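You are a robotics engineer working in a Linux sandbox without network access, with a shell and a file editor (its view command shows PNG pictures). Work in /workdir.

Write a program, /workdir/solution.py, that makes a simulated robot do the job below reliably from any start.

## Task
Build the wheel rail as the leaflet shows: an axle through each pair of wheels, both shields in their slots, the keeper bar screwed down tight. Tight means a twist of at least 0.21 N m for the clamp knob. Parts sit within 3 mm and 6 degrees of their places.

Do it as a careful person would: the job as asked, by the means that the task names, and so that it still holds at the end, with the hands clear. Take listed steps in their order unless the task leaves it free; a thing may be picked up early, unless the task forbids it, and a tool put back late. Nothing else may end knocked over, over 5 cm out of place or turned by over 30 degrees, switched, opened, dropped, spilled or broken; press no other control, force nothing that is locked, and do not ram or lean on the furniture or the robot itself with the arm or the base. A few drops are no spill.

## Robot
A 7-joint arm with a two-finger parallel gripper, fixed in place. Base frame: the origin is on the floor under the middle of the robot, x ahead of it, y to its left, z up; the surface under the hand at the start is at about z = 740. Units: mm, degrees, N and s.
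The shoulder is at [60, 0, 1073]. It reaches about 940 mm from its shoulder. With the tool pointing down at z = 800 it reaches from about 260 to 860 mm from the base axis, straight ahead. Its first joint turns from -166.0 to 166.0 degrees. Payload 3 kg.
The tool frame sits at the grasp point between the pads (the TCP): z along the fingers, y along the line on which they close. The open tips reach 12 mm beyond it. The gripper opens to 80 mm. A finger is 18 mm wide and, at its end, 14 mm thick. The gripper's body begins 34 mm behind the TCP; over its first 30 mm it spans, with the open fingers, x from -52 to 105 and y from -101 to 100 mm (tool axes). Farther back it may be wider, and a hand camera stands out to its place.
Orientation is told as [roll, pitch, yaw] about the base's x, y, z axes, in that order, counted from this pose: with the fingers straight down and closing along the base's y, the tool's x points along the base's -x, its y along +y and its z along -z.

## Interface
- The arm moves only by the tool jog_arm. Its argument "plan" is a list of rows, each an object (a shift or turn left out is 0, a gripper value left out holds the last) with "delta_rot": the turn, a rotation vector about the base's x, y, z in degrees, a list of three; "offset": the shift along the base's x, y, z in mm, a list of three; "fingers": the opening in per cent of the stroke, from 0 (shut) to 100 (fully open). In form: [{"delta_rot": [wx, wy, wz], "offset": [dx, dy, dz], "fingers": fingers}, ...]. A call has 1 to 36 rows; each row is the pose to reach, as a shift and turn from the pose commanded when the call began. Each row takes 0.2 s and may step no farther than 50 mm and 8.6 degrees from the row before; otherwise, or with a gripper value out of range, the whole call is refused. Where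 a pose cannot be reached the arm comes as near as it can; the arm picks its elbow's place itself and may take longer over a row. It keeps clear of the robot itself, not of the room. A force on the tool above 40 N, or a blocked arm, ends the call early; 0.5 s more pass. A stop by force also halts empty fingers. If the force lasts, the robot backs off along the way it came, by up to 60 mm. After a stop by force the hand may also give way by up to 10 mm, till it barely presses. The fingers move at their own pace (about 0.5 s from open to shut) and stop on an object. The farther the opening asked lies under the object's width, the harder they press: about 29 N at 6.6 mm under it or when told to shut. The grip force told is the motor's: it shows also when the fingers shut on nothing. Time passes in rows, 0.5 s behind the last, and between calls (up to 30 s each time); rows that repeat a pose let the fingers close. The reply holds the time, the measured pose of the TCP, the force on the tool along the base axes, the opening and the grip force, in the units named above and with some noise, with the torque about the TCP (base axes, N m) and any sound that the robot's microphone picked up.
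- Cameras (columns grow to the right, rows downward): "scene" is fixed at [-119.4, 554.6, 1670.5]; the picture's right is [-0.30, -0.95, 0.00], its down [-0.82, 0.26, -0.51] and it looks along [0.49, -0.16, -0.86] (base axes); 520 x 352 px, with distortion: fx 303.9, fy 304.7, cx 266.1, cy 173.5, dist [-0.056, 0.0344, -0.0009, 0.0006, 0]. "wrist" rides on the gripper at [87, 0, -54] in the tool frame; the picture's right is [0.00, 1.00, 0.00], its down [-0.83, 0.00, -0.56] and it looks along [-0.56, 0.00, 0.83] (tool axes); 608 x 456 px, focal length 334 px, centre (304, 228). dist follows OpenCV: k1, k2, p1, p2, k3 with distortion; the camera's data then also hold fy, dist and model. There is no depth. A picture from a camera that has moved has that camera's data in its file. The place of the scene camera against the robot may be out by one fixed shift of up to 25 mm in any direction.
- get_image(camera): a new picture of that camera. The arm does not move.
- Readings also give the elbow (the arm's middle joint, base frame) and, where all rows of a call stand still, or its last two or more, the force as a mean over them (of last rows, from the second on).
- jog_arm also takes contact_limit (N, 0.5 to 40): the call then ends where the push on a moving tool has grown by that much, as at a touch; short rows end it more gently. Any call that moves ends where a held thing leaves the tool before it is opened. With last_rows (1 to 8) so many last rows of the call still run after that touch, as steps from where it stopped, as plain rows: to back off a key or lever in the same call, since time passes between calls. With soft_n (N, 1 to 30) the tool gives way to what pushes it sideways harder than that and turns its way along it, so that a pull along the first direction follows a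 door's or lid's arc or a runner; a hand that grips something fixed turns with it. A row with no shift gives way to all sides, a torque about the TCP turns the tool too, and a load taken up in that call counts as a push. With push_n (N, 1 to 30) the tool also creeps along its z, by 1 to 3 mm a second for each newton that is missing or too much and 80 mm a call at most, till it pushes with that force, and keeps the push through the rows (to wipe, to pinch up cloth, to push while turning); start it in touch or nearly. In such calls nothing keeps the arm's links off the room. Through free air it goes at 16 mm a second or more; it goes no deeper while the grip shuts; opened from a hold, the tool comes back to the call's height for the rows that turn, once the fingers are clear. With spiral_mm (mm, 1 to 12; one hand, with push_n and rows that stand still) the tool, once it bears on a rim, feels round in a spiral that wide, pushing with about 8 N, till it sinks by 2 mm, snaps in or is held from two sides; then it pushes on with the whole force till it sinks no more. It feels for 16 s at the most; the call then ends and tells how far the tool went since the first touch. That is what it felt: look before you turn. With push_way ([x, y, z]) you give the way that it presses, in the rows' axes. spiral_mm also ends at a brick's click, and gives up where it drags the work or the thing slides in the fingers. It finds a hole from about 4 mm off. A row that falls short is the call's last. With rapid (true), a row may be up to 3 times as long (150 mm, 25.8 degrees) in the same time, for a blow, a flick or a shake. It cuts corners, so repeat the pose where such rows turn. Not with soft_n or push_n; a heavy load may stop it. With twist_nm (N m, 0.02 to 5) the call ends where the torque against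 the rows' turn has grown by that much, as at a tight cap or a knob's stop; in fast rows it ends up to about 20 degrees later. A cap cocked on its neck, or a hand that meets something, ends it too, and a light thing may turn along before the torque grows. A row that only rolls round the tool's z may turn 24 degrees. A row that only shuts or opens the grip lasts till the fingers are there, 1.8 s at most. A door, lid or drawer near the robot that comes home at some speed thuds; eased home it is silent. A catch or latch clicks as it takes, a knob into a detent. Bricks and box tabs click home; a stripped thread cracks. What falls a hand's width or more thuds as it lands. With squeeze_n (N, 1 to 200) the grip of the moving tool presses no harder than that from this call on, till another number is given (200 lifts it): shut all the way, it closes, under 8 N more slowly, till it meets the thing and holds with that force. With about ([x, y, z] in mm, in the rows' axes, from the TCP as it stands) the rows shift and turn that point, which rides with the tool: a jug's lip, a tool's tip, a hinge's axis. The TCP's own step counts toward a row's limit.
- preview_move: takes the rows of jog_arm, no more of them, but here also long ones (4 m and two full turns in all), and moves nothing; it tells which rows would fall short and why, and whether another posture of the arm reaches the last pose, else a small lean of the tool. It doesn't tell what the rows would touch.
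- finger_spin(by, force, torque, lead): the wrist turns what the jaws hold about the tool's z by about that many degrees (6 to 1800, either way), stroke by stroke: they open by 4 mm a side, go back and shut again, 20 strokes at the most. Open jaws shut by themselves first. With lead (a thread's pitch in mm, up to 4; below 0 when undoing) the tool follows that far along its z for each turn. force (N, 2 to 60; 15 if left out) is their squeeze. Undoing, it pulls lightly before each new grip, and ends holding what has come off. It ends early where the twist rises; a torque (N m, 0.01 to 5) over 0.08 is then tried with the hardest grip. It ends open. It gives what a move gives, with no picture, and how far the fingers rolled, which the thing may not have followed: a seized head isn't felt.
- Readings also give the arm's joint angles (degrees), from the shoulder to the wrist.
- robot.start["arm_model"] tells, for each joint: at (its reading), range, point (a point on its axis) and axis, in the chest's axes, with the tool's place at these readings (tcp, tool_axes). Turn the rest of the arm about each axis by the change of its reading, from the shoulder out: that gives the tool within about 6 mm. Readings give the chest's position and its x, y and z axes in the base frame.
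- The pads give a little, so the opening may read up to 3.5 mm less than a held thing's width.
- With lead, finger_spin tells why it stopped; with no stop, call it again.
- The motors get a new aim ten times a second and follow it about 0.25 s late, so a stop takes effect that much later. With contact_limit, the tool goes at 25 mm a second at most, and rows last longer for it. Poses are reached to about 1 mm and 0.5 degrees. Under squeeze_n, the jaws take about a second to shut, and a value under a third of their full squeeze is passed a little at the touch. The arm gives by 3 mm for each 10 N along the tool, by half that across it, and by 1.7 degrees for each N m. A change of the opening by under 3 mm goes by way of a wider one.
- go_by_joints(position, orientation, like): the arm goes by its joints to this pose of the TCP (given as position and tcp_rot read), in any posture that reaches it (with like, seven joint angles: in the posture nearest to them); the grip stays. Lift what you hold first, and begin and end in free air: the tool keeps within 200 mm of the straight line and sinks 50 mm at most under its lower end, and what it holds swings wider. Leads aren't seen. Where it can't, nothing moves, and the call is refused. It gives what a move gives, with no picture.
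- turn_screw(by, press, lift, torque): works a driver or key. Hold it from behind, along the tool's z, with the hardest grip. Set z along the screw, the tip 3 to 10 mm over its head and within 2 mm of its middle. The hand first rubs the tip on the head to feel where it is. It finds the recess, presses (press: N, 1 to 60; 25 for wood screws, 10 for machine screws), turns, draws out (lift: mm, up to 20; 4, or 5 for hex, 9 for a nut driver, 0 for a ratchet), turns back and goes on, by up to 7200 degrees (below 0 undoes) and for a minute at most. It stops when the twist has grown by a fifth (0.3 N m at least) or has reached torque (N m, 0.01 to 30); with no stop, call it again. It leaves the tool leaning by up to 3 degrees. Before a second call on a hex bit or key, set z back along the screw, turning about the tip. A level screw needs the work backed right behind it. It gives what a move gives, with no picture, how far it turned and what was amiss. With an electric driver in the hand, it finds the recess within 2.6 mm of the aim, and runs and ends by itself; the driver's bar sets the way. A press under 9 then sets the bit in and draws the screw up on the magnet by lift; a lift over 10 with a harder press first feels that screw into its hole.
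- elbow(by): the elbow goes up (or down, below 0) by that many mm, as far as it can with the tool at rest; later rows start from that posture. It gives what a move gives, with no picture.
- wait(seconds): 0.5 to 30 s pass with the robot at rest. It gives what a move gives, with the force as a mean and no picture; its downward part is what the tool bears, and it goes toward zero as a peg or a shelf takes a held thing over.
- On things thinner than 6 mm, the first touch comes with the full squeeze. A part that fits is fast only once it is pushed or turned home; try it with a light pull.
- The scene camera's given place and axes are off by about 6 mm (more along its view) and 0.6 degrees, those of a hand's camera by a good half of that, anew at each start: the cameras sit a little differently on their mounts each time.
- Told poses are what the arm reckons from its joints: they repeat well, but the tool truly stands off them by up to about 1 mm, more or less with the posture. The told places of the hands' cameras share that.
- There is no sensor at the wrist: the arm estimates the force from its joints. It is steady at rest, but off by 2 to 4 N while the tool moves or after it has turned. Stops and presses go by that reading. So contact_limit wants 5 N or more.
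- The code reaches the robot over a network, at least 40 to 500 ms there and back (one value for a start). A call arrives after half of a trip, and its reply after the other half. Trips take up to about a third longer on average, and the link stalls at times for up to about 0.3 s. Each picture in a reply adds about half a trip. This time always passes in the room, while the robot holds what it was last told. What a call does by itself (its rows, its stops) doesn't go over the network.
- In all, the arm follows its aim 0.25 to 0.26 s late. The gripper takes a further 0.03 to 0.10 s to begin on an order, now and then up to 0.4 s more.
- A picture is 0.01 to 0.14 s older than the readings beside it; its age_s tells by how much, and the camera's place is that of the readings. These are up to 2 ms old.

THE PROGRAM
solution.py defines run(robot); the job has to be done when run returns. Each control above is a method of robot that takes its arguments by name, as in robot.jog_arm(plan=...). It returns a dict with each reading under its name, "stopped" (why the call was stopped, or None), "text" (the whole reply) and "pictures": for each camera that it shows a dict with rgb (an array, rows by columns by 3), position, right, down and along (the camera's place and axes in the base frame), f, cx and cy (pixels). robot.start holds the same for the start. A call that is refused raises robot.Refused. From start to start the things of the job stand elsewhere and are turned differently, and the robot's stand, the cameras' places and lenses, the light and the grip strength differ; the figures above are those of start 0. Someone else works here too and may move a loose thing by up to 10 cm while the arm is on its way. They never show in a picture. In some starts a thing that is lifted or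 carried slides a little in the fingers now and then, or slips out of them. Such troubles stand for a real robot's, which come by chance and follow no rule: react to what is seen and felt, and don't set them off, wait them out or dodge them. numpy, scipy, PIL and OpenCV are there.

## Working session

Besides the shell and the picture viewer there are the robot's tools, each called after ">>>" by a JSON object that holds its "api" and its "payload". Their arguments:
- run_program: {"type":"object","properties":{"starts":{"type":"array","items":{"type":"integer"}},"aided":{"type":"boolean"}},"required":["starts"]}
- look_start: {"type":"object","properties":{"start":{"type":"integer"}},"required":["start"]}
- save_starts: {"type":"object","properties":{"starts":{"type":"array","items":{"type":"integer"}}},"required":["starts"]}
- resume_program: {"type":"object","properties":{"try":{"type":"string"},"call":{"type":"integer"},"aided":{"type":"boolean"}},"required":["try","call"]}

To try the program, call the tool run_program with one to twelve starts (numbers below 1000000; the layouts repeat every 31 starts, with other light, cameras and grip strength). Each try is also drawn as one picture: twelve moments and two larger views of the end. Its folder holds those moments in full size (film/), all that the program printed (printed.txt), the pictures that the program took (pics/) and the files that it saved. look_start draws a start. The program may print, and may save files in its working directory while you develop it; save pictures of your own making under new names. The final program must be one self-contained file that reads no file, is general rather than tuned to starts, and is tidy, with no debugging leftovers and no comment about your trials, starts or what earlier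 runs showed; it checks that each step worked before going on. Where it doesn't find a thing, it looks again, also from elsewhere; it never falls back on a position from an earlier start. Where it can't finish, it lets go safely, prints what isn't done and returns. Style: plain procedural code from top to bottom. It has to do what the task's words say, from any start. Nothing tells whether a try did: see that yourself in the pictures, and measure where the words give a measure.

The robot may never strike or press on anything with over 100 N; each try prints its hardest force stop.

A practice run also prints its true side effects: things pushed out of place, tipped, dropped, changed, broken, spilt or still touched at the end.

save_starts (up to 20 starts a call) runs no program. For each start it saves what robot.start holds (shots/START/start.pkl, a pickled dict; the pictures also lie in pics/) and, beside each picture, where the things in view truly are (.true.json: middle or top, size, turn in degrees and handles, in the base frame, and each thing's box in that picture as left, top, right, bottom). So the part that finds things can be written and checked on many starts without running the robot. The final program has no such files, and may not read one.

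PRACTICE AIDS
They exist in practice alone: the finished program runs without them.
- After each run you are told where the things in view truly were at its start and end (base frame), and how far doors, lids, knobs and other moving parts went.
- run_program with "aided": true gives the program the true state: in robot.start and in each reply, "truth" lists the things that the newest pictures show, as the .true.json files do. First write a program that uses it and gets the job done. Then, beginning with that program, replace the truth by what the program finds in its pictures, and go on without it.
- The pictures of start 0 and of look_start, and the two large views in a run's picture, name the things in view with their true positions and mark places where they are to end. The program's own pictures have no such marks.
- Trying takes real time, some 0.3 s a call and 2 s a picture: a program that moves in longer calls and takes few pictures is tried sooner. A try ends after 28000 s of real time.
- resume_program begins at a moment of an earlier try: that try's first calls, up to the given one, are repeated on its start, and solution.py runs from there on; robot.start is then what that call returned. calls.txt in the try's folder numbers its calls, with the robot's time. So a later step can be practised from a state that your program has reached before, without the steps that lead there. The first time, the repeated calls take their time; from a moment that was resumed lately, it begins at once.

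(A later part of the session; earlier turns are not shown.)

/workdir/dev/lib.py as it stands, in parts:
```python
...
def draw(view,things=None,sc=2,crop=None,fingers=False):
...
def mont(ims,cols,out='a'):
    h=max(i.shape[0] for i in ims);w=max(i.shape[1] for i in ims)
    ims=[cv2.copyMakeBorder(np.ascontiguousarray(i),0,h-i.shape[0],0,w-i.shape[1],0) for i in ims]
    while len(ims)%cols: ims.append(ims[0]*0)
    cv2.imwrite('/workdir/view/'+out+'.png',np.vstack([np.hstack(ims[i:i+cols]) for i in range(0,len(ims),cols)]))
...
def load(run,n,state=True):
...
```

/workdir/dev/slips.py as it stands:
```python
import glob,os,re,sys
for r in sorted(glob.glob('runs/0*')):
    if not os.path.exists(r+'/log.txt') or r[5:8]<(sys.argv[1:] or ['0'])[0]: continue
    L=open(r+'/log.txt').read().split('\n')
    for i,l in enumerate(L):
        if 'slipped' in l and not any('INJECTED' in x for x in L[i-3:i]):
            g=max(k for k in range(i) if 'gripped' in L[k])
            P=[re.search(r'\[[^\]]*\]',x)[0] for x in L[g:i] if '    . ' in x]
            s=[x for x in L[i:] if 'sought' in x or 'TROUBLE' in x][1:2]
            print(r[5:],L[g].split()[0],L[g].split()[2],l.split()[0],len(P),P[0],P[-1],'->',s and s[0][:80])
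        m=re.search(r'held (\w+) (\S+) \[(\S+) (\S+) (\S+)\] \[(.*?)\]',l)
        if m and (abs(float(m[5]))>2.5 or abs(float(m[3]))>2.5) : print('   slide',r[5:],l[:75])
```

>>> {"api": "run_program", "payload": {"starts": [33,42,43,45,48,49,83,53,55,35,40,44]}}

```text
start 33: the program ran to its end; ended at 802 s after 410 calls; force stops 0; side effects: none; picture: runs/026_start33/film.png
truly, at the start (base frame, mm): wheel rail frame middle [525.0, 415.0, 764.0], turned 140.0 degrees; rail wheel middle [120.0, 554.0, 779.0], turned -45.0 degrees; rail wheel middle [183.0, 492.0, 779.0], turned -45.0 degrees; rail wheel middle [164.0, 598.0, 779.0], turned -45.0 degrees; rail wheel middle [226.0, 536.0, 779.0], turned -45.0 degrees; rail wheel middle [208.0, 642.0, 779.0], turned -45.0 degrees; rail wheel middle [270.0, 580.0, 779.0], turned -45.0 degrees; rail wheel middle [251.0, 686.0, 779.0], turned -45.0 degrees; rail wheel middle [314.0, 623.0, 779.0], turned -45.0 degrees; steel axle middle [762.0, 260.0, 766.0], turned -58.0 degrees; steel axle middle [785.0, 222.0, 766.0], turned -58.0 degrees; steel axle middle [809.0, 185.0, 766.0], turned -58.0 degrees; steel axle middle [832.0, 148.0, 766.0], turned -58.0 degrees; side shield middle [329.0, 270.0, 768.0], turned -42.0 degrees; side shield middle [357.0, 301.0, 768.0], turned -42.0 degrees; keeper bar middle [386.0, 334.0, 764.0], turned -42.0 degrees
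truly, at the end (base frame, mm): wheel rail frame middle [524.0, 415.0, 764.0], turned 140.0 degrees; rail wheel middle [438.0, 462.0, 783.0], turned -40.0 degrees; rail wheel middle [463.0, 492.0, 783.0], turned -40.0 degrees; rail wheel middle [486.0, 420.0, 783.0], turned -40.0 degrees; rail wheel middle [512.0, 451.0, 783.0], turned -40.0 degrees; rail wheel middle [537.0, 380.0, 783.0], turned -40.0 degrees; rail wheel middle [562.0, 410.0, 783.0], turned -40.0 degrees; rail wheel middle [586.0, 339.0, 783.0], turned -40.0 degrees; rail wheel middle [611.0, 370.0, 783.0], turned -40.0 degrees; steel axle middle [499.0, 436.0, 784.0], turned -40.0 degrees; steel axle middle [549.0, 395.0, 784.0], turned -40.0 degrees; steel axle middle [598.0, 354.0, 784.0], turned -40.0 degrees; side shield middle [557.0, 454.0, 775.0], turned -40.0 degrees; side shield middle [492.0, 376.0, 775.0], turned -40.0 degrees; keeper bar middle [524.0, 415.0, 787.0], turned -40.0 degrees; clamp knob middle [661.0, 302.0, 784.0], turned 47.0 degrees
Trouble: the wheel has slipped out of the fingers.
Trouble: the wheel has slipped out of the fingers.
The wheel rail is built.

start 42: the program ran to its end; ended at 835 s after 371 calls; force stops 0; side effects: none; picture: runs/026_start42/film.png
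truly, at the start (base frame, mm): wheel rail frame middle [463.0, 520.0, 764.0], turned -34.0 degrees; rail wheel middle [76.0, 634.0, 779.0], turned -40.0 degrees; rail wheel middle [143.0, 577.0, 779.0], turned -40.0 degrees; rail wheel middle [116.0, 681.0, 779.0], turned -40.0 degrees; rail wheel middle [183.0, 624.0, 779.0], turned -40.0 degrees; rail wheel middle [156.0, 729.0, 779.0], turned -40.0 degrees; rail wheel middle [223.0, 672.0, 779.0], turned -40.0 degrees; rail wheel middle [196.0, 776.0, 779.0], turned -40.0 degrees; rail wheel middle [263.0, 719.0, 779.0], turned -40.0 degrees; steel axle middle [605.0, 267.0, 766.0], turned -54.0 degrees; steel axle middle [630.0, 231.0, 766.0], turned -54.0 degrees; steel axle middle [656.0, 195.0, 766.0], turned -54.0 degrees; steel axle middle [681.0, 159.0, 766.0], turned -54.0 degrees; side shield middle [291.0, 357.0, 768.0], turned -46.0 degrees; side shield middle [321.0, 386.0, 768.0], turned -46.0 degrees; keeper bar middle [352.0, 417.0, 764.0], turned -46.0 degrees
truly, at the end (base frame, mm): wheel rail frame middle [463.0, 520.0, 764.0], turned -34.0 degrees; rail wheel middle [371.0, 556.0, 783.0], turned -34.0 degrees; rail wheel middle [394.0, 590.0, 783.0], turned -34.0 degrees; rail wheel middle [424.0, 521.0, 783.0], turned -34.0 degrees; rail wheel middle [446.0, 554.0, 783.0], turned -34.0 degrees; rail wheel middle [479.0, 486.0, 783.0], turned -34.0 degrees; rail wheel middle [501.0, 519.0, 783.0], turned -34.0 degrees; rail wheel middle [532.0, 451.0, 783.0], turned -34.0 degrees; rail wheel middle [554.0, 483.0, 783.0], turned -34.0 degrees; steel axle middle [436.0, 538.0, 784.0], turned -34.0 degrees; steel axle middle [489.0, 502.0, 784.0], turned -34.0 degrees; steel axle middle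 [542.0, 467.0, 784.0], turned -34.0 degrees; side shield middle [490.0, 562.0, 775.0], turned -34.0 degrees; side shield middle [434.0, 478.0, 775.0], turned -34.0 degrees; keeper bar middle [463.0, 520.0, 787.0], turned -34.0 degrees; clamp knob middle [314.0, 619.0, 784.0], turned 118.0 degrees
The wheel rail is built.

start 43: the program ran to its end; ended at 790 s after 388 calls; force stops 0; side effects: none; picture: runs/026_start43/film.png
truly, at the start (base frame, mm): wheel rail frame middle [544.0, 505.0, 764.0], turned -49.0 degrees; rail wheel middle [130.0, 591.0, 779.0], turned -21.0 degrees; rail wheel middle [212.0, 560.0, 779.0], turned -21.0 degrees; rail wheel middle [152.0, 649.0, 779.0], turned -21.0 degrees; rail wheel middle [234.0, 618.0, 779.0], turned -21.0 degrees; rail wheel middle [174.0, 707.0, 779.0], turned -21.0 degrees; rail wheel middle [256.0, 676.0, 779.0], turned -21.0 degrees; rail wheel middle [196.0, 765.0, 779.0], turned -21.0 degrees; rail wheel middle [279.0, 734.0, 779.0], turned -21.0 degrees; steel axle middle [698.0, 257.0, 766.0], turned -44.0 degrees; steel axle middle [730.0, 227.0, 766.0], turned -44.0 degrees; steel axle middle [762.0, 196.0, 766.0], turned -44.0 degrees; steel axle middle [793.0, 166.0, 766.0], turned -44.0 degrees; side shield middle [358.0, 287.0, 768.0], turned -45.0 degrees; side shield middle [387.0, 317.0, 768.0], turned -45.0 degrees; keeper bar middle [443.0, 430.0, 759.0], turned -47.0 degrees
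truly, at the end (base frame, mm): wheel rail frame middle [545.0, 506.0, 764.0], turned -49.0 degrees; rail wheel middle [467.0, 567.0, 783.0], turned -49.0 degrees; rail wheel middle [497.0, 592.0, 783.0], turned -49.0 degrees; rail wheel middle [508.0, 517.0, 783.0], turned -49.0 degrees; rail wheel middle [539.0, 544.0, 783.0], turned -49.0 degrees; rail wheel middle [550.0, 468.0, 783.0], turned -49.0 degrees; rail wheel middle [580.0, 494.0, 783.0], turned -49.0 degrees; rail wheel middle [592.0, 421.0, 783.0], turned -50.0 degrees; rail wheel middle [623.0, 446.0, 783.0], turned -50.0 degrees; steel axle middle [524.0, 531.0, 784.0], turned -49.0 degrees; steel axle middle [566.0, 482.0, 784.0], turned -49.0 degrees; steel axle middle [608.0, 434.0, 784.0], turned -50.0 degrees; side shield middle [583.0, 539.0, 775.0], turned -49.0 degrees; side shield middle [506.0, 474.0, 775.0], turned -49.0 degrees; keeper bar middle [546.0, 506.0, 787.0], turned -49.0 degrees; clamp knob middle [429.0, 641.0, 784.0], turned 37.0 degrees
Trouble: the wheel has slipped out of the fingers.
The wheel rail is built.

start 45: the program ran to its end; ended at 764 s after 369 calls; force stops 0; side effects: none; picture: runs/026_start45/film.png
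truly, at the start (base frame, mm): wheel rail frame middle [503.0, 434.0, 764.0], turned 132.0 degrees; rail wheel middle [119.0, 582.0, 779.0], turned -52.0 degrees; rail wheel middle [173.0, 512.0, 779.0], turned -52.0 degrees; rail wheel middle [168.0, 620.0, 779.0], turned -52.0 degrees; rail wheel middle [222.0, 551.0, 779.0], turned -52.0 degrees; rail wheel middle [216.0, 658.0, 779.0], turned -52.0 degrees; rail wheel middle [271.0, 589.0, 779.0], turned -52.0 degrees; rail wheel middle [265.0, 697.0, 779.0], turned -52.0 degrees; rail wheel middle [319.0, 627.0, 779.0], turned -52.0 degrees; steel axle middle [706.0, 259.0, 766.0], turned -47.0 degrees; steel axle middle [736.0, 227.0, 766.0], turned -47.0 degrees; steel axle middle [766.0, 194.0, 766.0], turned -47.0 degrees; steel axle middle [796.0, 162.0, 766.0], turned -47.0 degrees; side shield middle [370.0, 277.0, 768.0], turned -47.0 degrees; side shield middle [401.0, 306.0, 768.0], turned -47.0 degrees; keeper bar middle [433.0, 336.0, 764.0], turned -47.0 degrees
truly, at the end (base frame, mm): wheel rail frame middle [503.0, 434.0, 764.0], turned 132.0 degrees; rail wheel middle [496.0, 471.0, 783.0], turned -48.0 degrees; rail wheel middle [454.0, 518.0, 783.0], turned -48.0 degrees; rail wheel middle [540.0, 423.0, 783.0], turned -48.0 degrees; rail wheel middle [424.0, 492.0, 783.0], turned -48.0 degrees; rail wheel middle [510.0, 397.0, 783.0], turned -48.0 degrees; rail wheel middle [467.0, 445.0, 783.0], turned -48.0 degrees; rail wheel middle [552.0, 349.0, 783.0], turned -48.0 degrees; rail wheel middle [581.0, 375.0, 783.0], turned -48.0 degrees; steel axle middle [481.0, 458.0, 784.0], turned -48.0 degrees; steel axle middle [525.0, 410.0, 784.0], turned -48.0 degrees; steel axle middle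 [567.0, 363.0, 784.0], turned -48.0 degrees; side shield middle [541.0, 468.0, 775.0], turned -48.0 degrees; side shield middle [466.0, 400.0, 775.0], turned -48.0 degrees; keeper bar middle [503.0, 434.0, 787.0], turned -48.0 degrees; clamp knob middle [385.0, 567.0, 784.0], turned -76.0 degrees
The wheel rail is built.

start 48: the program ran to its end; ended at 874 s after 434 calls; force stops 0; side effects: none; picture: runs/026_start48/film.png
truly, at the start (base frame, mm): wheel rail frame middle [484.0, 479.0, 764.0], turned -59.0 degrees; rail wheel middle [100.0, 603.0, 779.0], turned -28.0 degrees; rail wheel middle [178.0, 562.0, 779.0], turned -28.0 degrees; rail wheel middle [130.0, 658.0, 779.0], turned -28.0 degrees; rail wheel middle [207.0, 616.0, 779.0], turned -28.0 degrees; rail wheel middle [159.0, 712.0, 779.0], turned -28.0 degrees; rail wheel middle [237.0, 671.0, 779.0], turned -28.0 degrees; rail wheel middle [189.0, 767.0, 779.0], turned -28.0 degrees; rail wheel middle [266.0, 725.0, 779.0], turned -28.0 degrees; steel axle middle [791.0, 271.0, 766.0], turned -79.0 degrees; steel axle middle [799.0, 228.0, 766.0], turned -79.0 degrees; steel axle middle [807.0, 185.0, 766.0], turned -79.0 degrees; steel axle middle [815.0, 141.0, 766.0], turned -79.0 degrees; side shield middle [324.0, 301.0, 768.0], turned -47.0 degrees; side shield middle [355.0, 330.0, 768.0], turned -47.0 degrees; keeper bar middle [387.0, 360.0, 764.0], turned -47.0 degrees
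truly, at the end (base frame, mm): wheel rail frame middle [485.0, 479.0, 764.0], turned -59.0 degrees; rail wheel middle [418.0, 551.0, 783.0], turned -59.0 degrees; rail wheel middle [452.0, 571.0, 783.0], turned -59.0 degrees; rail wheel middle [450.0, 496.0, 783.0], turned -59.0 degrees; rail wheel middle [484.0, 517.0, 783.0], turned -59.0 degrees; rail wheel middle [485.0, 441.0, 783.0], turned -59.0 degrees; rail wheel middle [518.0, 461.0, 783.0], turned -59.0 degrees; rail wheel middle [518.0, 387.0, 783.0], turned -59.0 degrees; rail wheel middle [552.0, 408.0, 783.0], turned -59.0 degrees; steel axle middle [535.0, 397.0, 784.0], turned -59.0 degrees; steel axle middle [501.0, 451.0, 784.0], turned -59.0 degrees; steel axle middle [468.0, 507.0, 784.0], turned -59.0 degrees; side shield middle [528.0, 505.0, 775.0], turned -59.0 degrees; side shield middle [442.0, 453.0, 775.0], turned -59.0 degrees; keeper bar middle [485.0, 478.0, 787.0], turned -59.0 degrees; clamp knob middle [577.0, 327.0, 784.0], turned 153.0 degrees
Trouble: the fingers did not get the knob.
Trouble: the knob is not where it should be.
Trouble: the knob is not where it should be.
Trouble: the knob is not where it should be.
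The wheel rail is built.

start 49: the program ran to its end; ended at 629 s after 376 calls; force stops 0; side effects: none; picture: runs/026_start49/film.png
truly, at the start (base frame, mm): wheel rail frame middle [469.0, 531.0, 764.0], turned -31.0 degrees; rail wheel middle [28.0, 710.0, 779.0], turned -67.0 degrees; rail wheel middle [63.0, 629.0, 779.0], turned -67.0 degrees; rail wheel middle [85.0, 735.0, 779.0], turned -67.0 degrees; rail wheel middle [120.0, 654.0, 779.0], turned -67.0 degrees; rail wheel middle [142.0, 759.0, 779.0], turned -67.0 degrees; rail wheel middle [177.0, 678.0, 779.0], turned -67.0 degrees; rail wheel middle [199.0, 784.0, 779.0], turned -67.0 degrees; rail wheel middle [234.0, 703.0, 779.0], turned -67.0 degrees; steel axle middle [618.0, 309.0, 766.0], turned -45.0 degrees; steel axle middle [649.0, 277.0, 766.0], turned -45.0 degrees; steel axle middle [680.0, 246.0, 766.0], turned -45.0 degrees; steel axle middle [711.0, 215.0, 766.0], turned -45.0 degrees; side shield middle [307.0, 344.0, 768.0], turned -41.0 degrees; side shield middle [334.0, 375.0, 768.0], turned -41.0 degrees; keeper bar middle [363.0, 409.0, 764.0], turned -41.0 degrees
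truly, at the end (base frame, mm): wheel rail frame middle [469.0, 531.0, 764.0], turned -31.0 degrees; rail wheel middle [432.0, 531.0, 783.0], turned -31.0 degrees; rail wheel middle [397.0, 598.0, 783.0], turned -31.0 degrees; rail wheel middle [487.0, 498.0, 783.0], turned -31.0 degrees; rail wheel middle [377.0, 564.0, 783.0], turned -31.0 degrees; rail wheel middle [562.0, 499.0, 783.0], turned -31.0 degrees; rail wheel middle [451.0, 564.0, 783.0], turned -31.0 degrees; rail wheel middle [542.0, 465.0, 783.0], turned -31.0 degrees; rail wheel middle [507.0, 531.0, 783.0], turned -31.0 degrees; steel axle middle [387.0, 581.0, 784.0], turned -31.0 degrees; steel axle middle [442.0, 548.0, 784.0], turned -31.0 degrees; side shield middle [317.0, 335.0, 768.0], turned -41.0 degrees; side shield middle [335.0, 376.0, 768.0], turned -41.0 degrees; keeper bar middle [363.0, 409.0, 764.0], turned -41.0 degrees; clamp knob middle [712.0, 127.0, 751.0], turned -35.0 degrees; clamp knob middle [701.0, 412.0, 751.0], turned 79.0 degrees
Trouble: the shield does not go into its slots.
Trouble: the shield is not where it should be.
Trouble: the shield does not meet the posts.
Trouble: the shield does not meet the posts.
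Trouble: the shield does not meet the posts.
Trouble: the shield does not meet the posts.
Trouble: the shield does not meet the posts.
Trouble: the shield does not meet the posts.
Trouble: there is no place to set the shield down.
Trouble: the shield does not meet the posts.
Trouble: the shield does not meet the posts.
Trouble: the shield does not meet the posts.
Not built in: shield, shield, keeper, knob, knob

start 83: the program ran to its end; ended at 947 s after 442 calls; force stops 0; side effects: none; picture: runs/026_start83/film.png
truly, at the start (base frame, mm): wheel rail frame middle [440.0, 518.0, 764.0], turned -51.0 degrees; rail wheel middle [27.0, 727.0, 779.0], turned -65.0 degrees; rail wheel middle [65.0, 648.0, 779.0], turned -65.0 degrees; rail wheel middle [83.0, 754.0, 779.0], turned -65.0 degrees; rail wheel middle [121.0, 674.0, 779.0], turned -65.0 degrees; rail wheel middle [139.0, 781.0, 779.0], turned -65.0 degrees; rail wheel middle [177.0, 701.0, 779.0], turned -65.0 degrees; rail wheel middle [195.0, 807.0, 779.0], turned -65.0 degrees; rail wheel middle [233.0, 728.0, 779.0], turned -65.0 degrees; steel axle middle [578.0, 236.0, 766.0], turned -49.0 degrees; steel axle middle [607.0, 203.0, 766.0], turned -49.0 degrees; steel axle middle [636.0, 169.0, 766.0], turned -49.0 degrees; steel axle middle [665.0, 136.0, 766.0], turned -49.0 degrees; side shield middle [242.0, 319.0, 768.0], turned -48.0 degrees; side shield middle [274.0, 347.0, 768.0], turned -48.0 degrees; keeper bar middle [358.0, 421.0, 759.0], turned -48.0 degrees
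truly, at the end (base frame, mm): wheel rail frame middle [440.0, 518.0, 764.0], turned -51.0 degrees; rail wheel middle [405.0, 531.0, 783.0], turned -51.0 degrees; rail wheel middle [395.0, 605.0, 783.0], turned -51.0 degrees; rail wheel middle [445.0, 481.0, 783.0], turned -51.0 degrees; rail wheel middle [365.0, 581.0, 783.0], turned -51.0 degrees; rail wheel middle [515.0, 456.0, 783.0], turned -51.0 degrees; rail wheel middle [435.0, 556.0, 783.0], turned -51.0 degrees; rail wheel middle [485.0, 431.0, 783.0], turned -51.0 degrees; rail wheel middle [475.0, 506.0, 783.0], turned -51.0 degrees; steel axle middle [420.0, 544.0, 784.0], turned -51.0 degrees; steel axle middle [460.0, 494.0, 784.0], turned -51.0 degrees; steel axle middle [500.0, 443.0, 784.0], turned -51.0 degrees; side shield middle [479.0, 550.0, 775.0], turned -51.0 degrees; side shield middle [401.0, 487.0, 775.0], turned -51.0 degrees; keeper bar middle [440.0, 518.0, 787.0], turned -51.0 degrees; clamp knob middle [552.0, 380.0, 784.0], turned -81.0 degrees
Trouble: the wheel has slipped out of the fingers.
Trouble: the knob is not where it should be.
The wheel rail is built.

start 53: the program ran to its end; ended at 978 s after 479 calls; force stops 0; side effects: none; picture: runs/026_start53/film.png
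truly, at the start (base frame, mm): wheel rail frame middle [485.0, 383.0, 764.0], turned -34.0 degrees; rail wheel middle [156.0, 596.0, 779.0], turned -27.0 degrees; rail wheel middle [235.0, 556.0, 779.0], turned -27.0 degrees; rail wheel middle [184.0, 652.0, 779.0], turned -27.0 degrees; rail wheel middle [263.0, 612.0, 779.0], turned -27.0 degrees; rail wheel middle [212.0, 707.0, 779.0], turned -27.0 degrees; rail wheel middle [291.0, 667.0, 779.0], turned -27.0 degrees; rail wheel middle [240.0, 762.0, 779.0], turned -27.0 degrees; rail wheel middle [319.0, 722.0, 779.0], turned -27.0 degrees; steel axle middle [666.0, 179.0, 766.0], turned -25.0 degrees; steel axle middle [706.0, 160.0, 766.0], turned -25.0 degrees; steel axle middle [745.0, 141.0, 766.0], turned -25.0 degrees; steel axle middle [785.0, 122.0, 766.0], turned -25.0 degrees; side shield middle [285.0, 219.0, 768.0], turned -46.0 degrees; side shield middle [316.0, 248.0, 768.0], turned -46.0 degrees; keeper bar middle [347.0, 279.0, 764.0], turned -46.0 degrees
truly, at the end (base frame, mm): wheel rail frame middle [485.0, 383.0, 764.0], turned -34.0 degrees; rail wheel middle [395.0, 421.0, 783.0], turned -35.0 degrees; rail wheel middle [417.0, 453.0, 783.0], turned -35.0 degrees; rail wheel middle [448.0, 385.0, 783.0], turned -35.0 degrees; rail wheel middle [470.0, 417.0, 783.0], turned -35.0 degrees; rail wheel middle [500.0, 348.0, 783.0], turned -34.0 degrees; rail wheel middle [523.0, 381.0, 783.0], turned -34.0 degrees; rail wheel middle [554.0, 313.0, 783.0], turned -34.0 degrees; rail wheel middle [576.0, 345.0, 783.0], turned -35.0 degrees; steel axle middle [459.0, 401.0, 784.0], turned -35.0 degrees; steel axle middle [512.0, 365.0, 784.0], turned -34.0 degrees; steel axle middle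 [564.0, 329.0, 784.0], turned -35.0 degrees; side shield middle [514.0, 424.0, 775.0], turned -34.0 degrees; side shield middle [457.0, 341.0, 775.0], turned -34.0 degrees; keeper bar middle [486.0, 382.0, 787.0], turned -34.0 degrees; clamp knob middle [338.0, 483.0, 784.0], turned -105.0 degrees
Trouble: the wheel has slipped out of the fingers.
Trouble: the wheel has slipped out of the fingers.
Trouble: the shield does not go into its slots.
Trouble: the shield does not go into its slots.
The wheel rail is built.

start 55: the program ran to its end; ended at 730 s after 371 calls; force stops 0; side effects: none; picture: runs/026_start55/film.png
truly, at the start (base frame, mm): wheel rail frame middle [391.0, 574.0, 764.0], turned -51.0 degrees; rail wheel middle [-2.0, 777.0, 779.0], turned -70.0 degrees; rail wheel middle [27.0, 694.0, 779.0], turned -70.0 degrees; rail wheel middle [56.0, 798.0, 779.0], turned -70.0 degrees; rail wheel middle [86.0, 715.0, 779.0], turned -70.0 degrees; rail wheel middle [115.0, 818.0, 779.0], turned -70.0 degrees; rail wheel middle [144.0, 735.0, 779.0], turned -70.0 degrees; rail wheel middle [173.0, 839.0, 779.0], turned -70.0 degrees; rail wheel middle [202.0, 756.0, 779.0], turned -70.0 degrees; steel axle middle [492.0, 278.0, 766.0], turned -30.0 degrees; steel axle middle [531.0, 256.0, 766.0], turned -30.0 degrees; steel axle middle [569.0, 234.0, 766.0], turned -30.0 degrees; steel axle middle [607.0, 212.0, 766.0], turned -30.0 degrees; side shield middle [208.0, 357.0, 768.0], turned -43.0 degrees; side shield middle [237.0, 387.0, 768.0], turned -43.0 degrees; keeper bar middle [267.0, 419.0, 764.0], turned -43.0 degrees
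truly, at the end (base frame, mm): wheel rail frame middle [391.0, 574.0, 764.0], turned -51.0 degrees; rail wheel middle [426.0, 561.0, 783.0], turned -51.0 degrees; rail wheel middle [346.0, 661.0, 783.0], turned -51.0 degrees; rail wheel middle [397.0, 537.0, 783.0], turned -51.0 degrees; rail wheel middle [315.0, 636.0, 783.0], turned -51.0 degrees; rail wheel middle [468.0, 513.0, 783.0], turned -51.0 degrees; rail wheel middle [386.0, 611.0, 783.0], turned -51.0 degrees; rail wheel middle [437.0, 488.0, 783.0], turned -51.0 degrees; rail wheel middle [356.0, 587.0, 783.0], turned -51.0 degrees; steel axle middle [370.0, 598.0, 784.0], turned -51.0 degrees; steel axle middle [412.0, 549.0, 784.0], turned -51.0 degrees; steel axle middle [452.0, 500.0, 784.0], turned -51.0 degrees; side shield middle [430.0, 605.0, 775.0], turned -51.0 degrees; side shield middle [352.0, 541.0, 775.0], turned -51.0 degrees; keeper bar middle [391.0, 573.0, 787.0], turned -51.0 degrees; clamp knob middle [278.0, 711.0, 784.0], turned -14.0 degrees
The wheel rail is built.

start 35: the program ran to its end; ended at 779 s after 371 calls; force stops 0; side effects: none; picture: runs/026_start35/film.png
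truly, at the start (base frame, mm): wheel rail frame middle [570.0, 461.0, 764.0], turned -39.0 degrees; rail wheel middle [184.0, 682.0, 779.0], turned -49.0 degrees; rail wheel middle [241.0, 616.0, 779.0], turned -49.0 degrees; rail wheel middle [231.0, 723.0, 779.0], turned -49.0 degrees; rail wheel middle [288.0, 656.0, 779.0], turned -49.0 degrees; rail wheel middle [278.0, 763.0, 779.0], turned -49.0 degrees; rail wheel middle [335.0, 697.0, 779.0], turned -49.0 degrees; rail wheel middle [324.0, 804.0, 779.0], turned -49.0 degrees; rail wheel middle [382.0, 737.0, 779.0], turned -49.0 degrees; steel axle middle [688.0, 238.0, 766.0], turned -45.0 degrees; steel axle middle [719.0, 207.0, 766.0], turned -45.0 degrees; steel axle middle [751.0, 176.0, 766.0], turned -45.0 degrees; steel axle middle [782.0, 145.0, 766.0], turned -45.0 degrees; side shield middle [340.0, 280.0, 768.0], turned -43.0 degrees; side shield middle [369.0, 311.0, 768.0], turned -43.0 degrees; keeper bar middle [399.0, 343.0, 764.0], turned -43.0 degrees
truly, at the end (base frame, mm): wheel rail frame middle [570.0, 461.0, 764.0], turned -39.0 degrees; rail wheel middle [484.0, 506.0, 783.0], turned -39.0 degrees; rail wheel middle [508.0, 537.0, 783.0], turned -39.0 degrees; rail wheel middle [533.0, 466.0, 783.0], turned -39.0 degrees; rail wheel middle [557.0, 496.0, 783.0], turned -39.0 degrees; rail wheel middle [583.0, 426.0, 783.0], turned -39.0 degrees; rail wheel middle [608.0, 456.0, 783.0], turned -39.0 degrees; rail wheel middle [632.0, 386.0, 783.0], turned -39.0 degrees; rail wheel middle [657.0, 416.0, 783.0], turned -39.0 degrees; steel axle middle [545.0, 481.0, 784.0], turned -39.0 degrees; steel axle middle [595.0, 441.0, 784.0], turned -39.0 degrees; steel axle middle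 [645.0, 401.0, 784.0], turned -39.0 degrees; side shield middle [602.0, 500.0, 775.0], turned -39.0 degrees; side shield middle [539.0, 422.0, 775.0], turned -39.0 degrees; keeper bar middle [570.0, 461.0, 787.0], turned -39.0 degrees; clamp knob middle [708.0, 348.0, 784.0], turned -1.0 degrees
The wheel rail is built.

start 40: the program ran to its end; ended at 597 s after 315 calls; force stops 0; side effects: none; picture: runs/026_start40/film.png
truly, at the start (base frame, mm): wheel rail frame middle [692.0, -16.0, 764.0], turned -92.0 degrees; rail wheel middle [523.0, 326.0, 779.0], turned -84.0 degrees; rail wheel middle [531.0, 239.0, 779.0], turned -84.0 degrees; rail wheel middle [584.0, 332.0, 779.0], turned -84.0 degrees; rail wheel middle [593.0, 245.0, 779.0], turned -84.0 degrees; rail wheel middle [646.0, 338.0, 779.0], turned -84.0 degrees; rail wheel middle [655.0, 251.0, 779.0], turned -84.0 degrees; rail wheel middle [708.0, 345.0, 779.0], turned -84.0 degrees; rail wheel middle [716.0, 257.0, 779.0], turned -84.0 degrees; steel axle middle [725.0, -294.0, 766.0], turned -93.0 degrees; steel axle middle [723.0, -338.0, 766.0], turned -93.0 degrees; steel axle middle [722.0, -382.0, 766.0], turned -93.0 degrees; steel axle middle [720.0, -426.0, 766.0], turned -93.0 degrees; side shield middle [480.0, -33.0, 768.0], turned -93.0 degrees; side shield middle [522.0, -35.0, 768.0], turned -93.0 degrees; keeper bar middle [566.0, -38.0, 764.0], turned -93.0 degrees
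truly, at the end (base frame, mm): wheel rail frame middle [692.0, -15.0, 764.0], turned -92.0 degrees; rail wheel middle [675.0, 81.0, 783.0], turned -92.0 degrees; rail wheel middle [714.0, 80.0, 783.0], turned -92.0 degrees; rail wheel middle [673.0, 17.0, 783.0], turned -92.0 degrees; rail wheel middle [712.0, 16.0, 783.0], turned -92.0 degrees; rail wheel middle [671.0, -47.0, 783.0], turned -92.0 degrees; rail wheel middle [710.0, -48.0, 783.0], turned -92.0 degrees; rail wheel middle [668.0, -110.0, 783.0], turned -92.0 degrees; rail wheel middle [707.0, -112.0, 783.0], turned -92.0 degrees; side shield middle [742.0, -17.0, 775.0], turned -92.0 degrees; side shield middle [641.0, -13.0, 775.0], turned -92.0 degrees; keeper bar middle [691.0, -15.0, 787.0], turned -92.0 degrees; clamp knob middle [698.0, 162.0, 784.0], turned 11.0 degrees; clamp knob middle [803.0, -483.0, 751.0], turned 171.0 degrees
Trouble: a move fell short (out of reach).
Not built in: knob

start 44: the program ran to its end; ended at 861 s after 381 calls; force stops 0; side effects: none; picture: runs/026_start44/film.png
truly, at the start (base frame, mm): wheel rail frame middle [590.0, 418.0, 764.0], turned -49.0 degrees; rail wheel middle [156.0, 607.0, 779.0], turned -40.0 degrees; rail wheel middle [224.0, 550.0, 779.0], turned -40.0 degrees; rail wheel middle [196.0, 654.0, 779.0], turned -40.0 degrees; rail wheel middle [264.0, 597.0, 779.0], turned -40.0 degrees; rail wheel middle [237.0, 701.0, 779.0], turned -40.0 degrees; rail wheel middle [304.0, 645.0, 779.0], turned -40.0 degrees; rail wheel middle [277.0, 749.0, 779.0], turned -40.0 degrees; rail wheel middle [344.0, 692.0, 779.0], turned -40.0 degrees; steel axle middle [780.0, 252.0, 766.0], turned -36.0 degrees; steel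 axle middle [815.0, 226.0, 766.0], turned -36.0 degrees; steel axle middle [850.0, 200.0, 766.0], turned -36.0 degrees; steel axle middle [886.0, 174.0, 766.0], turned -36.0 degrees; side shield middle [362.0, 307.0, 768.0], turned -53.0 degrees; side shield middle [396.0, 332.0, 768.0], turned -53.0 degrees; keeper bar middle [431.0, 358.0, 764.0], turned -53.0 degrees
truly, at the end (base frame, mm): wheel rail frame middle [590.0, 418.0, 764.0], turned -49.0 degrees; rail wheel middle [512.0, 477.0, 783.0], turned -49.0 degrees; rail wheel middle [542.0, 503.0, 783.0], turned -49.0 degrees; rail wheel middle [554.0, 429.0, 783.0], turned -49.0 degrees; rail wheel middle [584.0, 455.0, 783.0], turned -49.0 degrees; rail wheel middle [596.0, 381.0, 783.0], turned -49.0 degrees; rail wheel middle [625.0, 406.0, 783.0], turned -49.0 degrees; rail wheel middle [638.0, 333.0, 783.0], turned -49.0 degrees; rail wheel middle [668.0, 358.0, 783.0], turned -49.0 degrees; steel axle middle [569.0, 442.0, 784.0], turned -49.0 degrees; steel axle middle [611.0, 394.0, 784.0], turned -49.0 degrees; steel axle middle [653.0, 346.0, 784.0], turned -49.0 degrees; side shield middle [627.0, 451.0, 775.0], turned -49.0 degrees; side shield middle [551.0, 385.0, 775.0], turned -49.0 degrees; keeper bar middle [590.0, 417.0, 787.0], turned -49.0 degrees; clamp knob middle [706.0, 283.0, 784.0], turned 103.0 degrees
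The wheel rail is built.
```

```bash
cd /workdir; python dev/slips.py 026; n=$(grep -n "==== DONE 12" runs/026_start49/log.txt | cut -d: -f1); tail -n +$n runs/026_start49/log.txt | head -90 | cut -c1-190
```

```text
026_start33 62 wheel 66 2 [120.9 552.8 819.5] [275.6 532.8 882.3] -> 83 sought wheel False [118.8 555.1 778.8 0.00 -0.00 -44.8]
026_start33 153 wheel 154 1 [270.4 579.1 819.4] [270.4 579.1 819.4] -> 164 sought wheel False [270.6 578.8 778.8 -0.00 -0.00 -44.9]
026_start43 81 wheel 82 1 [233.4 619.3 819.8] [233.4 619.3 819.8] -> 92 sought wheel False [233.9 619.4 778.9 0.00 0.00 -20.7]
   slide 026_start43 169 held wheel 0.89 [1.09 -0.02 2.82] [-0.01 -0.00 -0.00] [0.89 0.84 0.85 0
   slide 026_start45 67 held wheel 0.92 [0.75 -0.02 3.88] [-0.05 0.00 0.03] [0.92 0.89 0.89 0.89
   slide 026_start45 190 held wheel 0.91 [0.52 0.00 4.18] [-0.04 -0.00 0.03] [0.91 0.89 0.88 0.8
   slide 026_start48 725 held knob 0.39 [-0.00 0.02 9.31] [-0.00 0.00 0.03] [0.10 0.07 0.28 0.39
026_start53 186 wheel 191 2 [240.1 761.9 820.0] [423.5 601.1 881.6] -> 209 sought wheel True [330.4 719.5 770.7 89.2 -0.00 -121.9]
026_start53 258 wheel 263 2 [68.7 735.9 809.0] [268.9 658.2 882.2] -> 282 sought wheel True [110.8 697.6 750.3 -88.7 0.00 -92.7]
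026_start83 47 wheel 53 2 [65.0 648.4 820.6] [396.0 605.4 881.5] -> 71 sought wheel True [199.4 631.1 750.6 -88.7 0.00 84.5]
321 ==== DONE 12 axle
324     . 11  [340.5 383.5 915.9] [0.32 0.06 0.42] [0.29 -0.13 0.19] [0.0, -1.8, 0.1] 0.05 80.10 0.00 [41, 14, 12, 121, -1, 69, 5] 
324   pic 46
324 measure shield tray 0.87 1.00 [-0.19 0.78 0.00 -0.00 -0.00 0.23]
324 measure shield 0.78 1.00 [-0.70 -0.27 0.00 0.00 0.00 0.04]
327     . 15  [305.9 343.6 881.9] [-0.06 -0.22 -0.10] [-0.01 0.14 0.06] [-1.2, -1.2, 0.2] 0.00 18.00 0.00 [35, 0, 18, 152, 0, 28, -85] 
327   pic 47
327 measure shield tray 0.87 1.00 [-0.05 0.10 0.00 0.00 -0.00 -0.00]
327 measure shield 0.86 1.00 [0.04 -0.12 -0.01 -0.00 -0.00 -0.02]
329     . 4  [306.0 343.8 809.8] [0.06 -0.01 0.10] [-0.01 0.14 0.08] [-0.5, -1.4, 0.6] 0.03 18.00 0.00 [37, 13, 14, 151, -11, 16, -76] 
331     . 6 {'contact_limit': 9} [305.9 343.8 787.2] [-0.04 -0.01 -0.50] [-0.01 0.14 0.08] [-0.6, -0.7, 1.0] 0.07 18.00 0.10 [39, 17, 11, 150, -15, 13, -74] 
332     . 2 {'squeeze_n': 200} [306.0 343.9 787.3] [0.06 0.09 -0.40] [-0.01 0.14 -0.02] [-0.3, -1.0, 1.3] 0.05 3.30 26.50 [39, 17, 11, 150, -15, 13, -73] 
332 gripped shield 3.30 [0.02 -0.03 -0.50] [422.7 54.4 787.7 84.9 0.00 -0.00] True
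333     . 4  [305.8 343.7 807.6] [-0.16 -0.14 0.02] [-0.01 0.10 0.09] [0.4, 0.2, -1.5] -0.12 3.30 26.20 [37, 13, 14, 151, -12, 16, -76] 
336     . 12  [494.0 574.4 881.6] [-0.27 -0.47 -0.40] [0.15 0.07 0.03] [0.3, -0.5, -0.1] 0.01 3.30 26.20 [41, 43, 15, 84, -12, 54, -89] 
336   pic 48
336 measure frame 0.85 1.00 [0.68 -0.20 -0.00 0.00 -0.00 0.07]
338     . 3  [497.3 579.4 836.4] [0.04 0.72 0.09] [0.03 -0.33 -0.04] [-0.2, -0.1, -1.4] 0.12 3.30 26.10 [42, 48, 14, 81, -13, 51, -89] 
341     . 14 {'contact_limit': 7} [497.4 579.1 822.3] [0.14 0.42 12.0] [0.18 -0.07 -0.04] [-0.5, 0.5, 1.3] -0.05 3.30 25.80 [42, 50, 14, 81, -14, 49, -89] ["stopped in row 11: the force on t
341 rim -0.01
342     . 2  [497.4 577.9 825.4] [0.14 -0.78 0.10] [-0.35 0.01 -0.04] [-1.1, 0.6, -0.2] 0.02 3.30 25.80 [42, 49, 14, 81, -14, 50, -88] 
343     . 2  [494.4 574.6 824.8] [-0.31 0.22 -0.50] [-0.26 -0.04 -0.04] [-0.6, 0.3, 0.2] -0.02 3.30 25.80 [41, 49, 14, 83, -14, 49, -88] 
343 entry [-0.36 -0.03 -22.4 -0.21 0.17 0.04]
348     . 25 {'contact_limit': 14} [496.2 574.1 819.2] [-0.31 -0.28 0.40] [-0.08 0.08 -0.14] [-0.9, 0.3, 0.7] -0.25 3.30 26.10 [41, 49, 14, 82, -14, 49, -88] 
350     . 5 {'contact_limit': 7} [493.6 575.8 806.1] [-1.11 1.42 4.69] [0.03 -0.33 -0.14] [-2.3, 0.8, 0.8] 0.01 3.30 25.80 [42, 50, 13, 82, -14, 47, -88] ["stopped in row 5: the force on the
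350 lowered 1.80 3.69
356     . 25 {'contact_limit': 14} [493.8 576.0 805.8] [-2.11 1.62 3.70] [-0.11 0.22 0.06] [-10.0, 0.8, 7.4] 0.07 3.30 26.60 [41, 51, 14, 82, -14, 48, -88] 
356     . 1 {'contact_limit': 7} [493.8 575.9 805.8] [-0.91 1.52 4.39] [0.06 0.12 0.06] [-8.0, 2.1, 8.7] -0.10 3.30 26.20 [41, 51, 14, 82, -14, 48, -88] 
356 lowered 1.20 3.39
362     . 25 {'contact_limit': 14} [493.9 576.0 805.8] [-2.81 1.62 4.00] [-0.01 0.39 0.06] [-11.7, 0.2, 7.2] -0.12 3.30 25.90 [41, 51, 14, 82, -14, 48, -88] 
363     . 1 {'contact_limit': 7} [493.9 575.9 805.7] [-0.81 1.52 4.29] [0.08 0.34 0.06] [-8.1, 2.1, 8.4] -0.07 3.30 26.00 [41, 51, 14, 82, -14, 48, -88] 
363 lowered 2 3.29
368     . 25 {'contact_limit': 14} [494.0 575.9 805.7] [-3.71 1.52 4.00] [-0.10 0.44 0.06] [-12.3, 2.0, 8.4] -0.22 3.30 25.90 [41, 51, 14, 81, -15, 48, -88] 
369     . 1 {'contact_limit': 7} [494.0 575.9 805.7] [-0.71 1.52 4.29] [0.16 0.29 0.06] [-8.4, 2.5, 8.2] -0.07 3.30 26.00 [41, 51, 14, 82, -15, 48, -88] 
369 lowered 3 3.29
369 TROUBLE the shield does not go into its slots [494.0 575.9 805.7 180.0 0.30 -30.6] 3.30
369   pic 49
371     . 6  [496.6 572.8 881.7] [1.89 -1.58 -0.30] [-0.06 0.31 0.06] [1.1, -0.5, -1.2] 0.02 3.30 26.20 [39, 43, 16, 83, -13, 54, -89] 
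371   pic 50
371 measure frame 0.85 1.00 [-0.31 0.12 -0.00 -0.00 -0.00 -0.02]
373     . 3  [498.2 578.4 835.9] [1.13 -0.54 -0.41] [-0.06 0.31 0.08] [-0.4, -0.7, -0.6] 0.08 3.30 25.90 [40, 49, 15, 81, -15, 51, -88] 
375     . 13 {'contact_limit': 7} [500.0 576.8 826.0] [2.93 -2.14 15.7] [-0.01 0.39 -0.02] [1.8, -0.8, 0.7] -0.03 3.30 26.30 [40, 50, 15, 81, -15, 51, -88] ["stopped in row 8: the force on t
375 rim 3.69
376     . 2  [495.2 580.1 828.9] [-1.87 1.16 -0.10] [-0.04 -0.05 -0.02] [-0.1, 1.2, -1.3] -0.08 3.30 25.60 [41, 49, 15, 81, -15, 50, -88] 
377     . 2  [493.3 575.0 828.4] [-1.22 0.36 -0.60] [-0.04 -0.05 -0.02] [0.0, 0.5, -0.7] 0.01 3.30 26.00 [40, 48, 15, 83, -15, 49, -88] 
377 entry [-1.22 0.30 -26.0 -0.01 0.07 0.02]
382     . 25 {'contact_limit': 14} [495.4 575.2 822.6] [-0.92 0.56 0.10] [0.04 -0.11 0.28] [0.0, -1.3, 0.2] -0.08 3.30 25.90 [40, 49, 15, 82, -15, 49, -88] 
384     . 6 {'contact_limit': 7} [493.6 576.1 808.0] [-0.92 1.46 6.59] [-0.21 -0.54 0.28] [0.4, -0.1, 0.3] 0.07 3.30 26.30 [41, 51, 15, 82, -16, 48, -87] ["stopped in row 6: the force on the
384 lowered 1.80 5.59
386     . 3  [494.1 575.3 808.4] [0.50 -0.80 0.40] [-0.04 0.14 -0.10] [0.5, 0.0, -1.0] 0.00 8.80 0.10 [41, 51, 15, 82, -16, 48, -87] 
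390     . 17  [471.9 549.3 946.5] [0.24 -0.25 -0.52] [0.21 -0.24 0.01] [0.9, 2.0, -1.2] 0.07 80.10 0.00 [51, 41, 3, 73, -3, 79, -4] 
390   pic 51
390 measure frame 0.89 1.00 [0.10 0.14 0.00 -0.00 -0.00 -0.01]
390 measure shield 0.29 0.94 [0.55 0.73 3.26 -0.03 -0.62 0.22]
390 TROUBLE the shield is not where it should be [471.9 549.3 946.5 -179.9 -14.7 -120.7] 80.10
390   pic 52
392     . 6  [568.8 515.6 956.2] [0.49 -0.33 -0.44] [0.14 -0.28 -0.16] [0.3, 2.3, -0.4] 0.10 80.10 0.00 [45, 37, 0, 80, 0, 61, 0] 
392   pic 53
394     . 7  [477.8 553.3 926.0] [0.18 -0.27 0.52] [0.29 -0.11 -0.04] [0.4, 1.0, -1.0] 0.00 80.10 0.00 [51, 58, 3, 47, -2, 100, 0] 
394   pic 54
396     . 7  [416.7 630.0 956.2] [0.11 -0.40 -0.44] [-0.04 0.14 -0.13] [0.0, 1.6, -1.3] -0.01 80.10 0.00 [57, 37, 3, 80, -2, 62, 1] 
396   pic 55
396 measure frame 0.68 0.71 [0.01 -0.25 0.00 0.00 0.00 -0.08]
396 fallen shield 0.44 0.80 174 False [502.3 573.2 764.2 -40.3 -0.39 149.2]
396 fallen shield 0.55 0.98 315 True [491.6 585.2 779.9 -9.34 1.37 151.7]
396 fallen shield 0.51 1.00 281 True [498.4 580.3 775.4 -2.08 -2.65 153.3]
396 fallen shield 0.41 1.00 314 True [499.3 581.3 778.9 -8.87 -5.60 154.4]
396 fallen shield 0.69 1.00 315 True [504.1 578.6 783.1 12.7 -5.23 -29.9]
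396 fallen shield 0.48 0.99 297 True [515.3 578.5 775.8 19.2 4.12 -26.6]
396 fallen shield 0.63 1.00 269 True [497.4 578.4 777.5 0.03 3.45 -26.7]
396 fallen shield 0.41 1.00 291 True [500.4 590.8 765.4 -19.3 -0.11 151.8]
396 fallen shield 0.91 1.00 302 False [504.1 572.3 783.5 0.33 4.22 150.5]
396 fallen shield 0.92 0.98 294 True [485.8 582.3 782.9 0.20 4.19 150.5]
396 fallen shield 0.94 1.00 310 False [502.2 572.8 784.6 -0.17 -4.64 -29.7]
396 fallen shield 0.00 0.00 0 True [306.7 343.7 767.7 0.00 0.00 -40.7]
396 fallen shield 0.92 1.00 313 False [503.4 572.4 783.9 -0.27 -4.33 -29.6]
396 sought shield True [485.8 582.3 782.9 0.20 4.19 150.5]
402     . 5  [488.3 600.4 926.7] [-0.20 -0.17 -0.32] [0.08 -0.27 -0.00] [0.7, 0.6, -0.6] 0.02 80.10 0.00 [54, 58, 2, 46, -3, 89, -4] 
402   pic 56
402 measure shield 0.88 0.97 [0.02 1.57 4.01 -0.57 1.04 -0.55]
406     . 15  [481.5 582.7 881.9] [0.21 -0.01 -0.10] [0.09 -0.02 0.00] [-0.2, 0.5, -0.5] 0.13 10.80 0.10 [42, 43, 15, 84, -19, 53, -83] 
406   pic 57
406 measure shield 0.89 0.98 [0.78 0.06 0.16 -0.03 0.39 -0.14]
408     . 3  [480.4 583.0 829.1] [0.08 -0.18 0.36] [0.13 -0.06 0.05] [-0.5, 0.3, -1.9] 0.15 10.80 0.10 [43, 47, 14, 84, -21, 49, -82] 
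409     . 6 {'contact_limit': 9} [482.1 582.6 807.3] [-0.17 0.35 0.45] [0.13 -0.06 0.05] [1.0, 0.3, 1.0] -0.08 10.80 0.00 [43, 50, 14, 83, -22, 47, -81] 
410     . 2 {'squeeze_n': 200} [481.8 582.7 807.1] [-0.47 0.45 0.25] [0.05 -0.01 0.04] [0.7, 0.0, 0.9] -0.11 3.30 26.00 [43, 50, 14, 83, -22, 47, -81] 
410 gripped shield 3.30 [0.28 0.23 0.48] [719.2 54.0 806.9 95.7 -5.54 -1.01] True
412     . 4  [482.5 581.8 826.9] [0.37 -0.58 -0.03] [0.12 -0.06 -0.06] [1.3, 0.5, 0.9] -0.13 3.30 26.80 [43, 48, 14, 84, -21, 49, -82] 
413     . 5  [494.6 574.7 882.2] [0.20 0.13 0.20] [0.01 0.03 0.27] [0.5, 1.4, 0.7] -0.07 3.30 25.50 [39, 44, 17, 83, -14, 54, -88] 
413   pic 58
```

```bash
cd /workdir; n=$(grep -n "==== DONE 16" runs/026_start40/log.txt | cut -d: -f1); tail -n +$n runs/026_start40/log.txt | head -40 | cut -c1-330; cat dev/lib.py
```

```text
588 ==== DONE 16 knob
596     . 36  [-58.3 237.1 910.9] [17.2 94.5 -3.85] [1.64 0.81 -17.0] [-0.5, -0.5, 1.1] -0.02 80.00 0.10 [-10, 31, 121, 161, -26, 65, 22] ["out of reach, approached as far as the arm can: row 31 (row 31: the arm would meet the robot's body; short by 17.0 mm and 3.0 degrees)"]
596 TROUBLE a move fell short (out of reach) [-58.3 237.1 910.9 -179.7 -24.2 -63.6] 80.00
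596   pic 62
597     . 3  [-57.9 237.1 959.8] [0.40 0.00 -0.20] [-0.09 -0.04 -0.00] [0.9, -0.7, 0.5] -0.10 80.00 0.10 [-13, 39, 128, 158, -25, 76, 24] 
import pickle,time,glob,sys
t0=time.time()
for f in sorted(glob.glob('/workdir/src/[a-y]_*.py')): exec(compile(open(f).read(),f,'exec'))
np.set_printoptions(precision=2,suppress=True,linewidth=170)
def old(path,corr=True):
    d=pickle.load(open(path,'rb'));p=d['pic']
    N=np.eye(4);a=np.radians(34.2);N[:3,:3]=np.array([[0,1,0],[-np.cos(a),0,-np.sin(a)],[-np.sin(a),0,np.cos(a)]]).T;N[:3,3]=86.6,0,-53.6
    T=np.eye(4);T[:3,:3]=Rotation.from_matrix(np.array([p['right'],p['down'],p['along']]).T).as_matrix()@N[:3,:3].T;T[:3,3]=d['p']
    STATE.setdefault('mount',N@moved(np.eye(4),[-1.66,2.92,-.46],[.34,.1,-.09]) if corr else N);STATE.setdefault('finger margin',1 if corr else 5)
    v=make_view(p,T,d['opening']);v['truth']=d['truth'];return v
def ps(m): return np.r_[m[:3,3],Rotation.from_matrix(m[:3,:3]).as_euler('xyz',degrees=True)]
def draw(view,things=None,sc=2,crop=None,fingers=False):
    im=cv2.resize((255*(view['rgb'][:,:,::-1]/255)**.75).astype('B'),None,fx=sc,fy=sc,interpolation=cv2.INTER_CUBIC)
    px=[visible_edges(t,view)[1] for t in (THINGS if things is None else things)]
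    if fingers:
        for s,p in view['fingers']:
            P=apply(p,s['edges'][:,0]);px.append(project(view,P[~hidden(P,camera(view)[:3,3],view['fingers'])])[0])
    for x,y in np.vstack(px+[np.zeros((0,2))]): cv2.circle(im,(int((x+.5)*sc),int((y+.5)*sc)),int(sc>=2),(255,0,255),-1)
    im=im[::-1,::-1]
    if crop: im=im[int(crop[1]*sc):int(crop[3]*sc),int(crop[0]*sc):int(crop[2]*sc)]
    return im
def mont(ims,cols,out='a'):
    h=max(i.shape[0] for i in ims);w=max(i.shape[1] for i in ims)
    ims=[cv2.copyMakeBorder(np.ascontiguousarray(i),0,h-i.shape[0],0,w-i.shape[1],0) for i in ims]
    while len(ims)%cols: ims.append(ims[0]*0)
    cv2.imwrite('/workdir/view/'+out+'.png',np.vstack([np.hstack(ims[i:i+cols]) for i in range(0,len(ims),cols)]))
def tune(kind,build,par,pairs,steps=(1,.4,.15),spread=None,axes=None):
    """pairs: (thing, views). coordinate search on sizes"""
    def score(p,w):
        SHAPES[kind]=make_shape(build(**p),step=1.2);s=[]
        for t,vs in pairs:
            for u,_ in pairs: u['lost']=u.get('solo') and u is not t
            for v in vs:
                P,q,n=visible_edges(t,v)
                if len(P): g=edge_profiles(v,q,n,3);k=np.exp(-.5*(np.arange(-6,7)/2/w)**2);s.append(np.sqrt(g+3)@k/k.sum())
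        return np.concatenate(s).mean()
    for st,w in zip(steps,(1.2,.6,.3)):
        for rep in range(2):
            score(par,w)
            if spread:
                for t,vs in pairs:
                    for u,_ in pairs: u['lost']=u.get('solo') and u is not t
                    t['share']=fit(t,vs,spread)
            b=score(par,w)
            for k in par:
                for d in (st,-st):
                    n=0
                    while n<5 and (s:=score({**par,k:par[k]+d},w))>b: b=s;par[k]+=d;n+=1
                    if n: break
    score(par,w);print(kind,{k:round(v,2) for k,v in par.items()})
    for t,_ in pairs: print('  ',ps(t['pose']),round(t.get('share',0),2))
import json,os
def load(run,n,state=True):
    run=glob.glob(f'/workdir/runs/{run}')[0]
    d=pickle.load(open(f'{run}/v{n:03d}.pkl','rb'))
    fs=sorted(glob.glob(run+'/pics/*_wrist.png'));fs=[f for f in fs if not os.path.basename(f).startswith('000')]
    v=make_view({'rgb':cv2.imread(fs[n-1])[:,:,::-1],'f':333.8,'cx':304,'cy':228},d['tool'],d['opening'])
    if state:
        STATE.clear();STATE.update(d['state']);THINGS[:]=d['things'];TOOL['pose']=d['TOOL']['pose']
        for t in THINGS:
            if t['on'] and t['on']['id']==-1: t['on']=TOOL
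    return v
def log(*a): print(*[ps(x) if getattr(x,'shape',0)==(4,4) else round(x,2) if isinstance(x,float) else x for x in a])
def full(run,n):
    vs=[load(run,m) for m in range(1,6)];v=load(run,n)
    if 'bench length' not in STATE: map_bench(vs)
    for t in THINGS: t.setdefault('fallen',False);t.setdefault('placed',False)
    return v
import re
def picof(run,key,k=0):
    n=0;out=[]
    for l in open(f'runs/{run}/log.txt'):
        m=re.search(r'pic (\d+)',l)
        if m: n=int(m[1])
        if key in l: out.append(n)
    return out[k]
```

```bash
cd /workdir; python - <<'E'
exec(open('dev/lib.py').read())
ims=[]
for n in (48,49,51,54):
    v=load('026_start49',n); ims.append(draw(v,[],sc=1.5))
mont(ims,2)
E
n=$(grep -n "==== DONE 16" runs/026_start40/log.txt | cut -d: -f1); sed -n "$((n-6)),$((n))p" runs/026_start40/log.txt | cut -c1-200; grep "locate knob\|^[0-9]* knob" runs/026_start40/log.txt | cut -c1-140
```

```text
585     . 3  [698.8 163.5 794.8] [0.65 -0.05 -0.02] [0.19 -0.04 -0.46] [0.0, -1.3, -0.6] 0.31 37.10 0.10 [9, 41, 5, 100, -5, 37, -39] 
585 released 0.31
588     . 11  [722.3 168.8 862.9] [0.23 -0.50 0.29] [0.05 -0.19 -0.44] [0.2, -1.0, -3.2] 0.46 80.00 0.00 [14, 46, 0, 77, 0, 71, 0] 
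588   pic 61
588 measure frame 0.85 1.00 [0.12 -0.15 -0.00 0.00 -0.00 0.03]
588 measure knob 0.77 1.00 [-0.11 -0.34 0.25 0.00 0.00 -16.4]
588 ==== DONE 16 knob
14 locate knob 0.00 0.00 [0.00 0.00 5000.0 0.00 0.00 0.00]
14 locate knob 0.54 1.00 [640.3 -303.8 748.3 -0.00 -0.00 -166.7]
14 locate knob 0.00 0.00 [0.00 0.00 5000.0 0.00 0.00 0.00]
34 knob 0.83 [643.5 -303.3 747.8 0.00 -0.00 -158.1]
```

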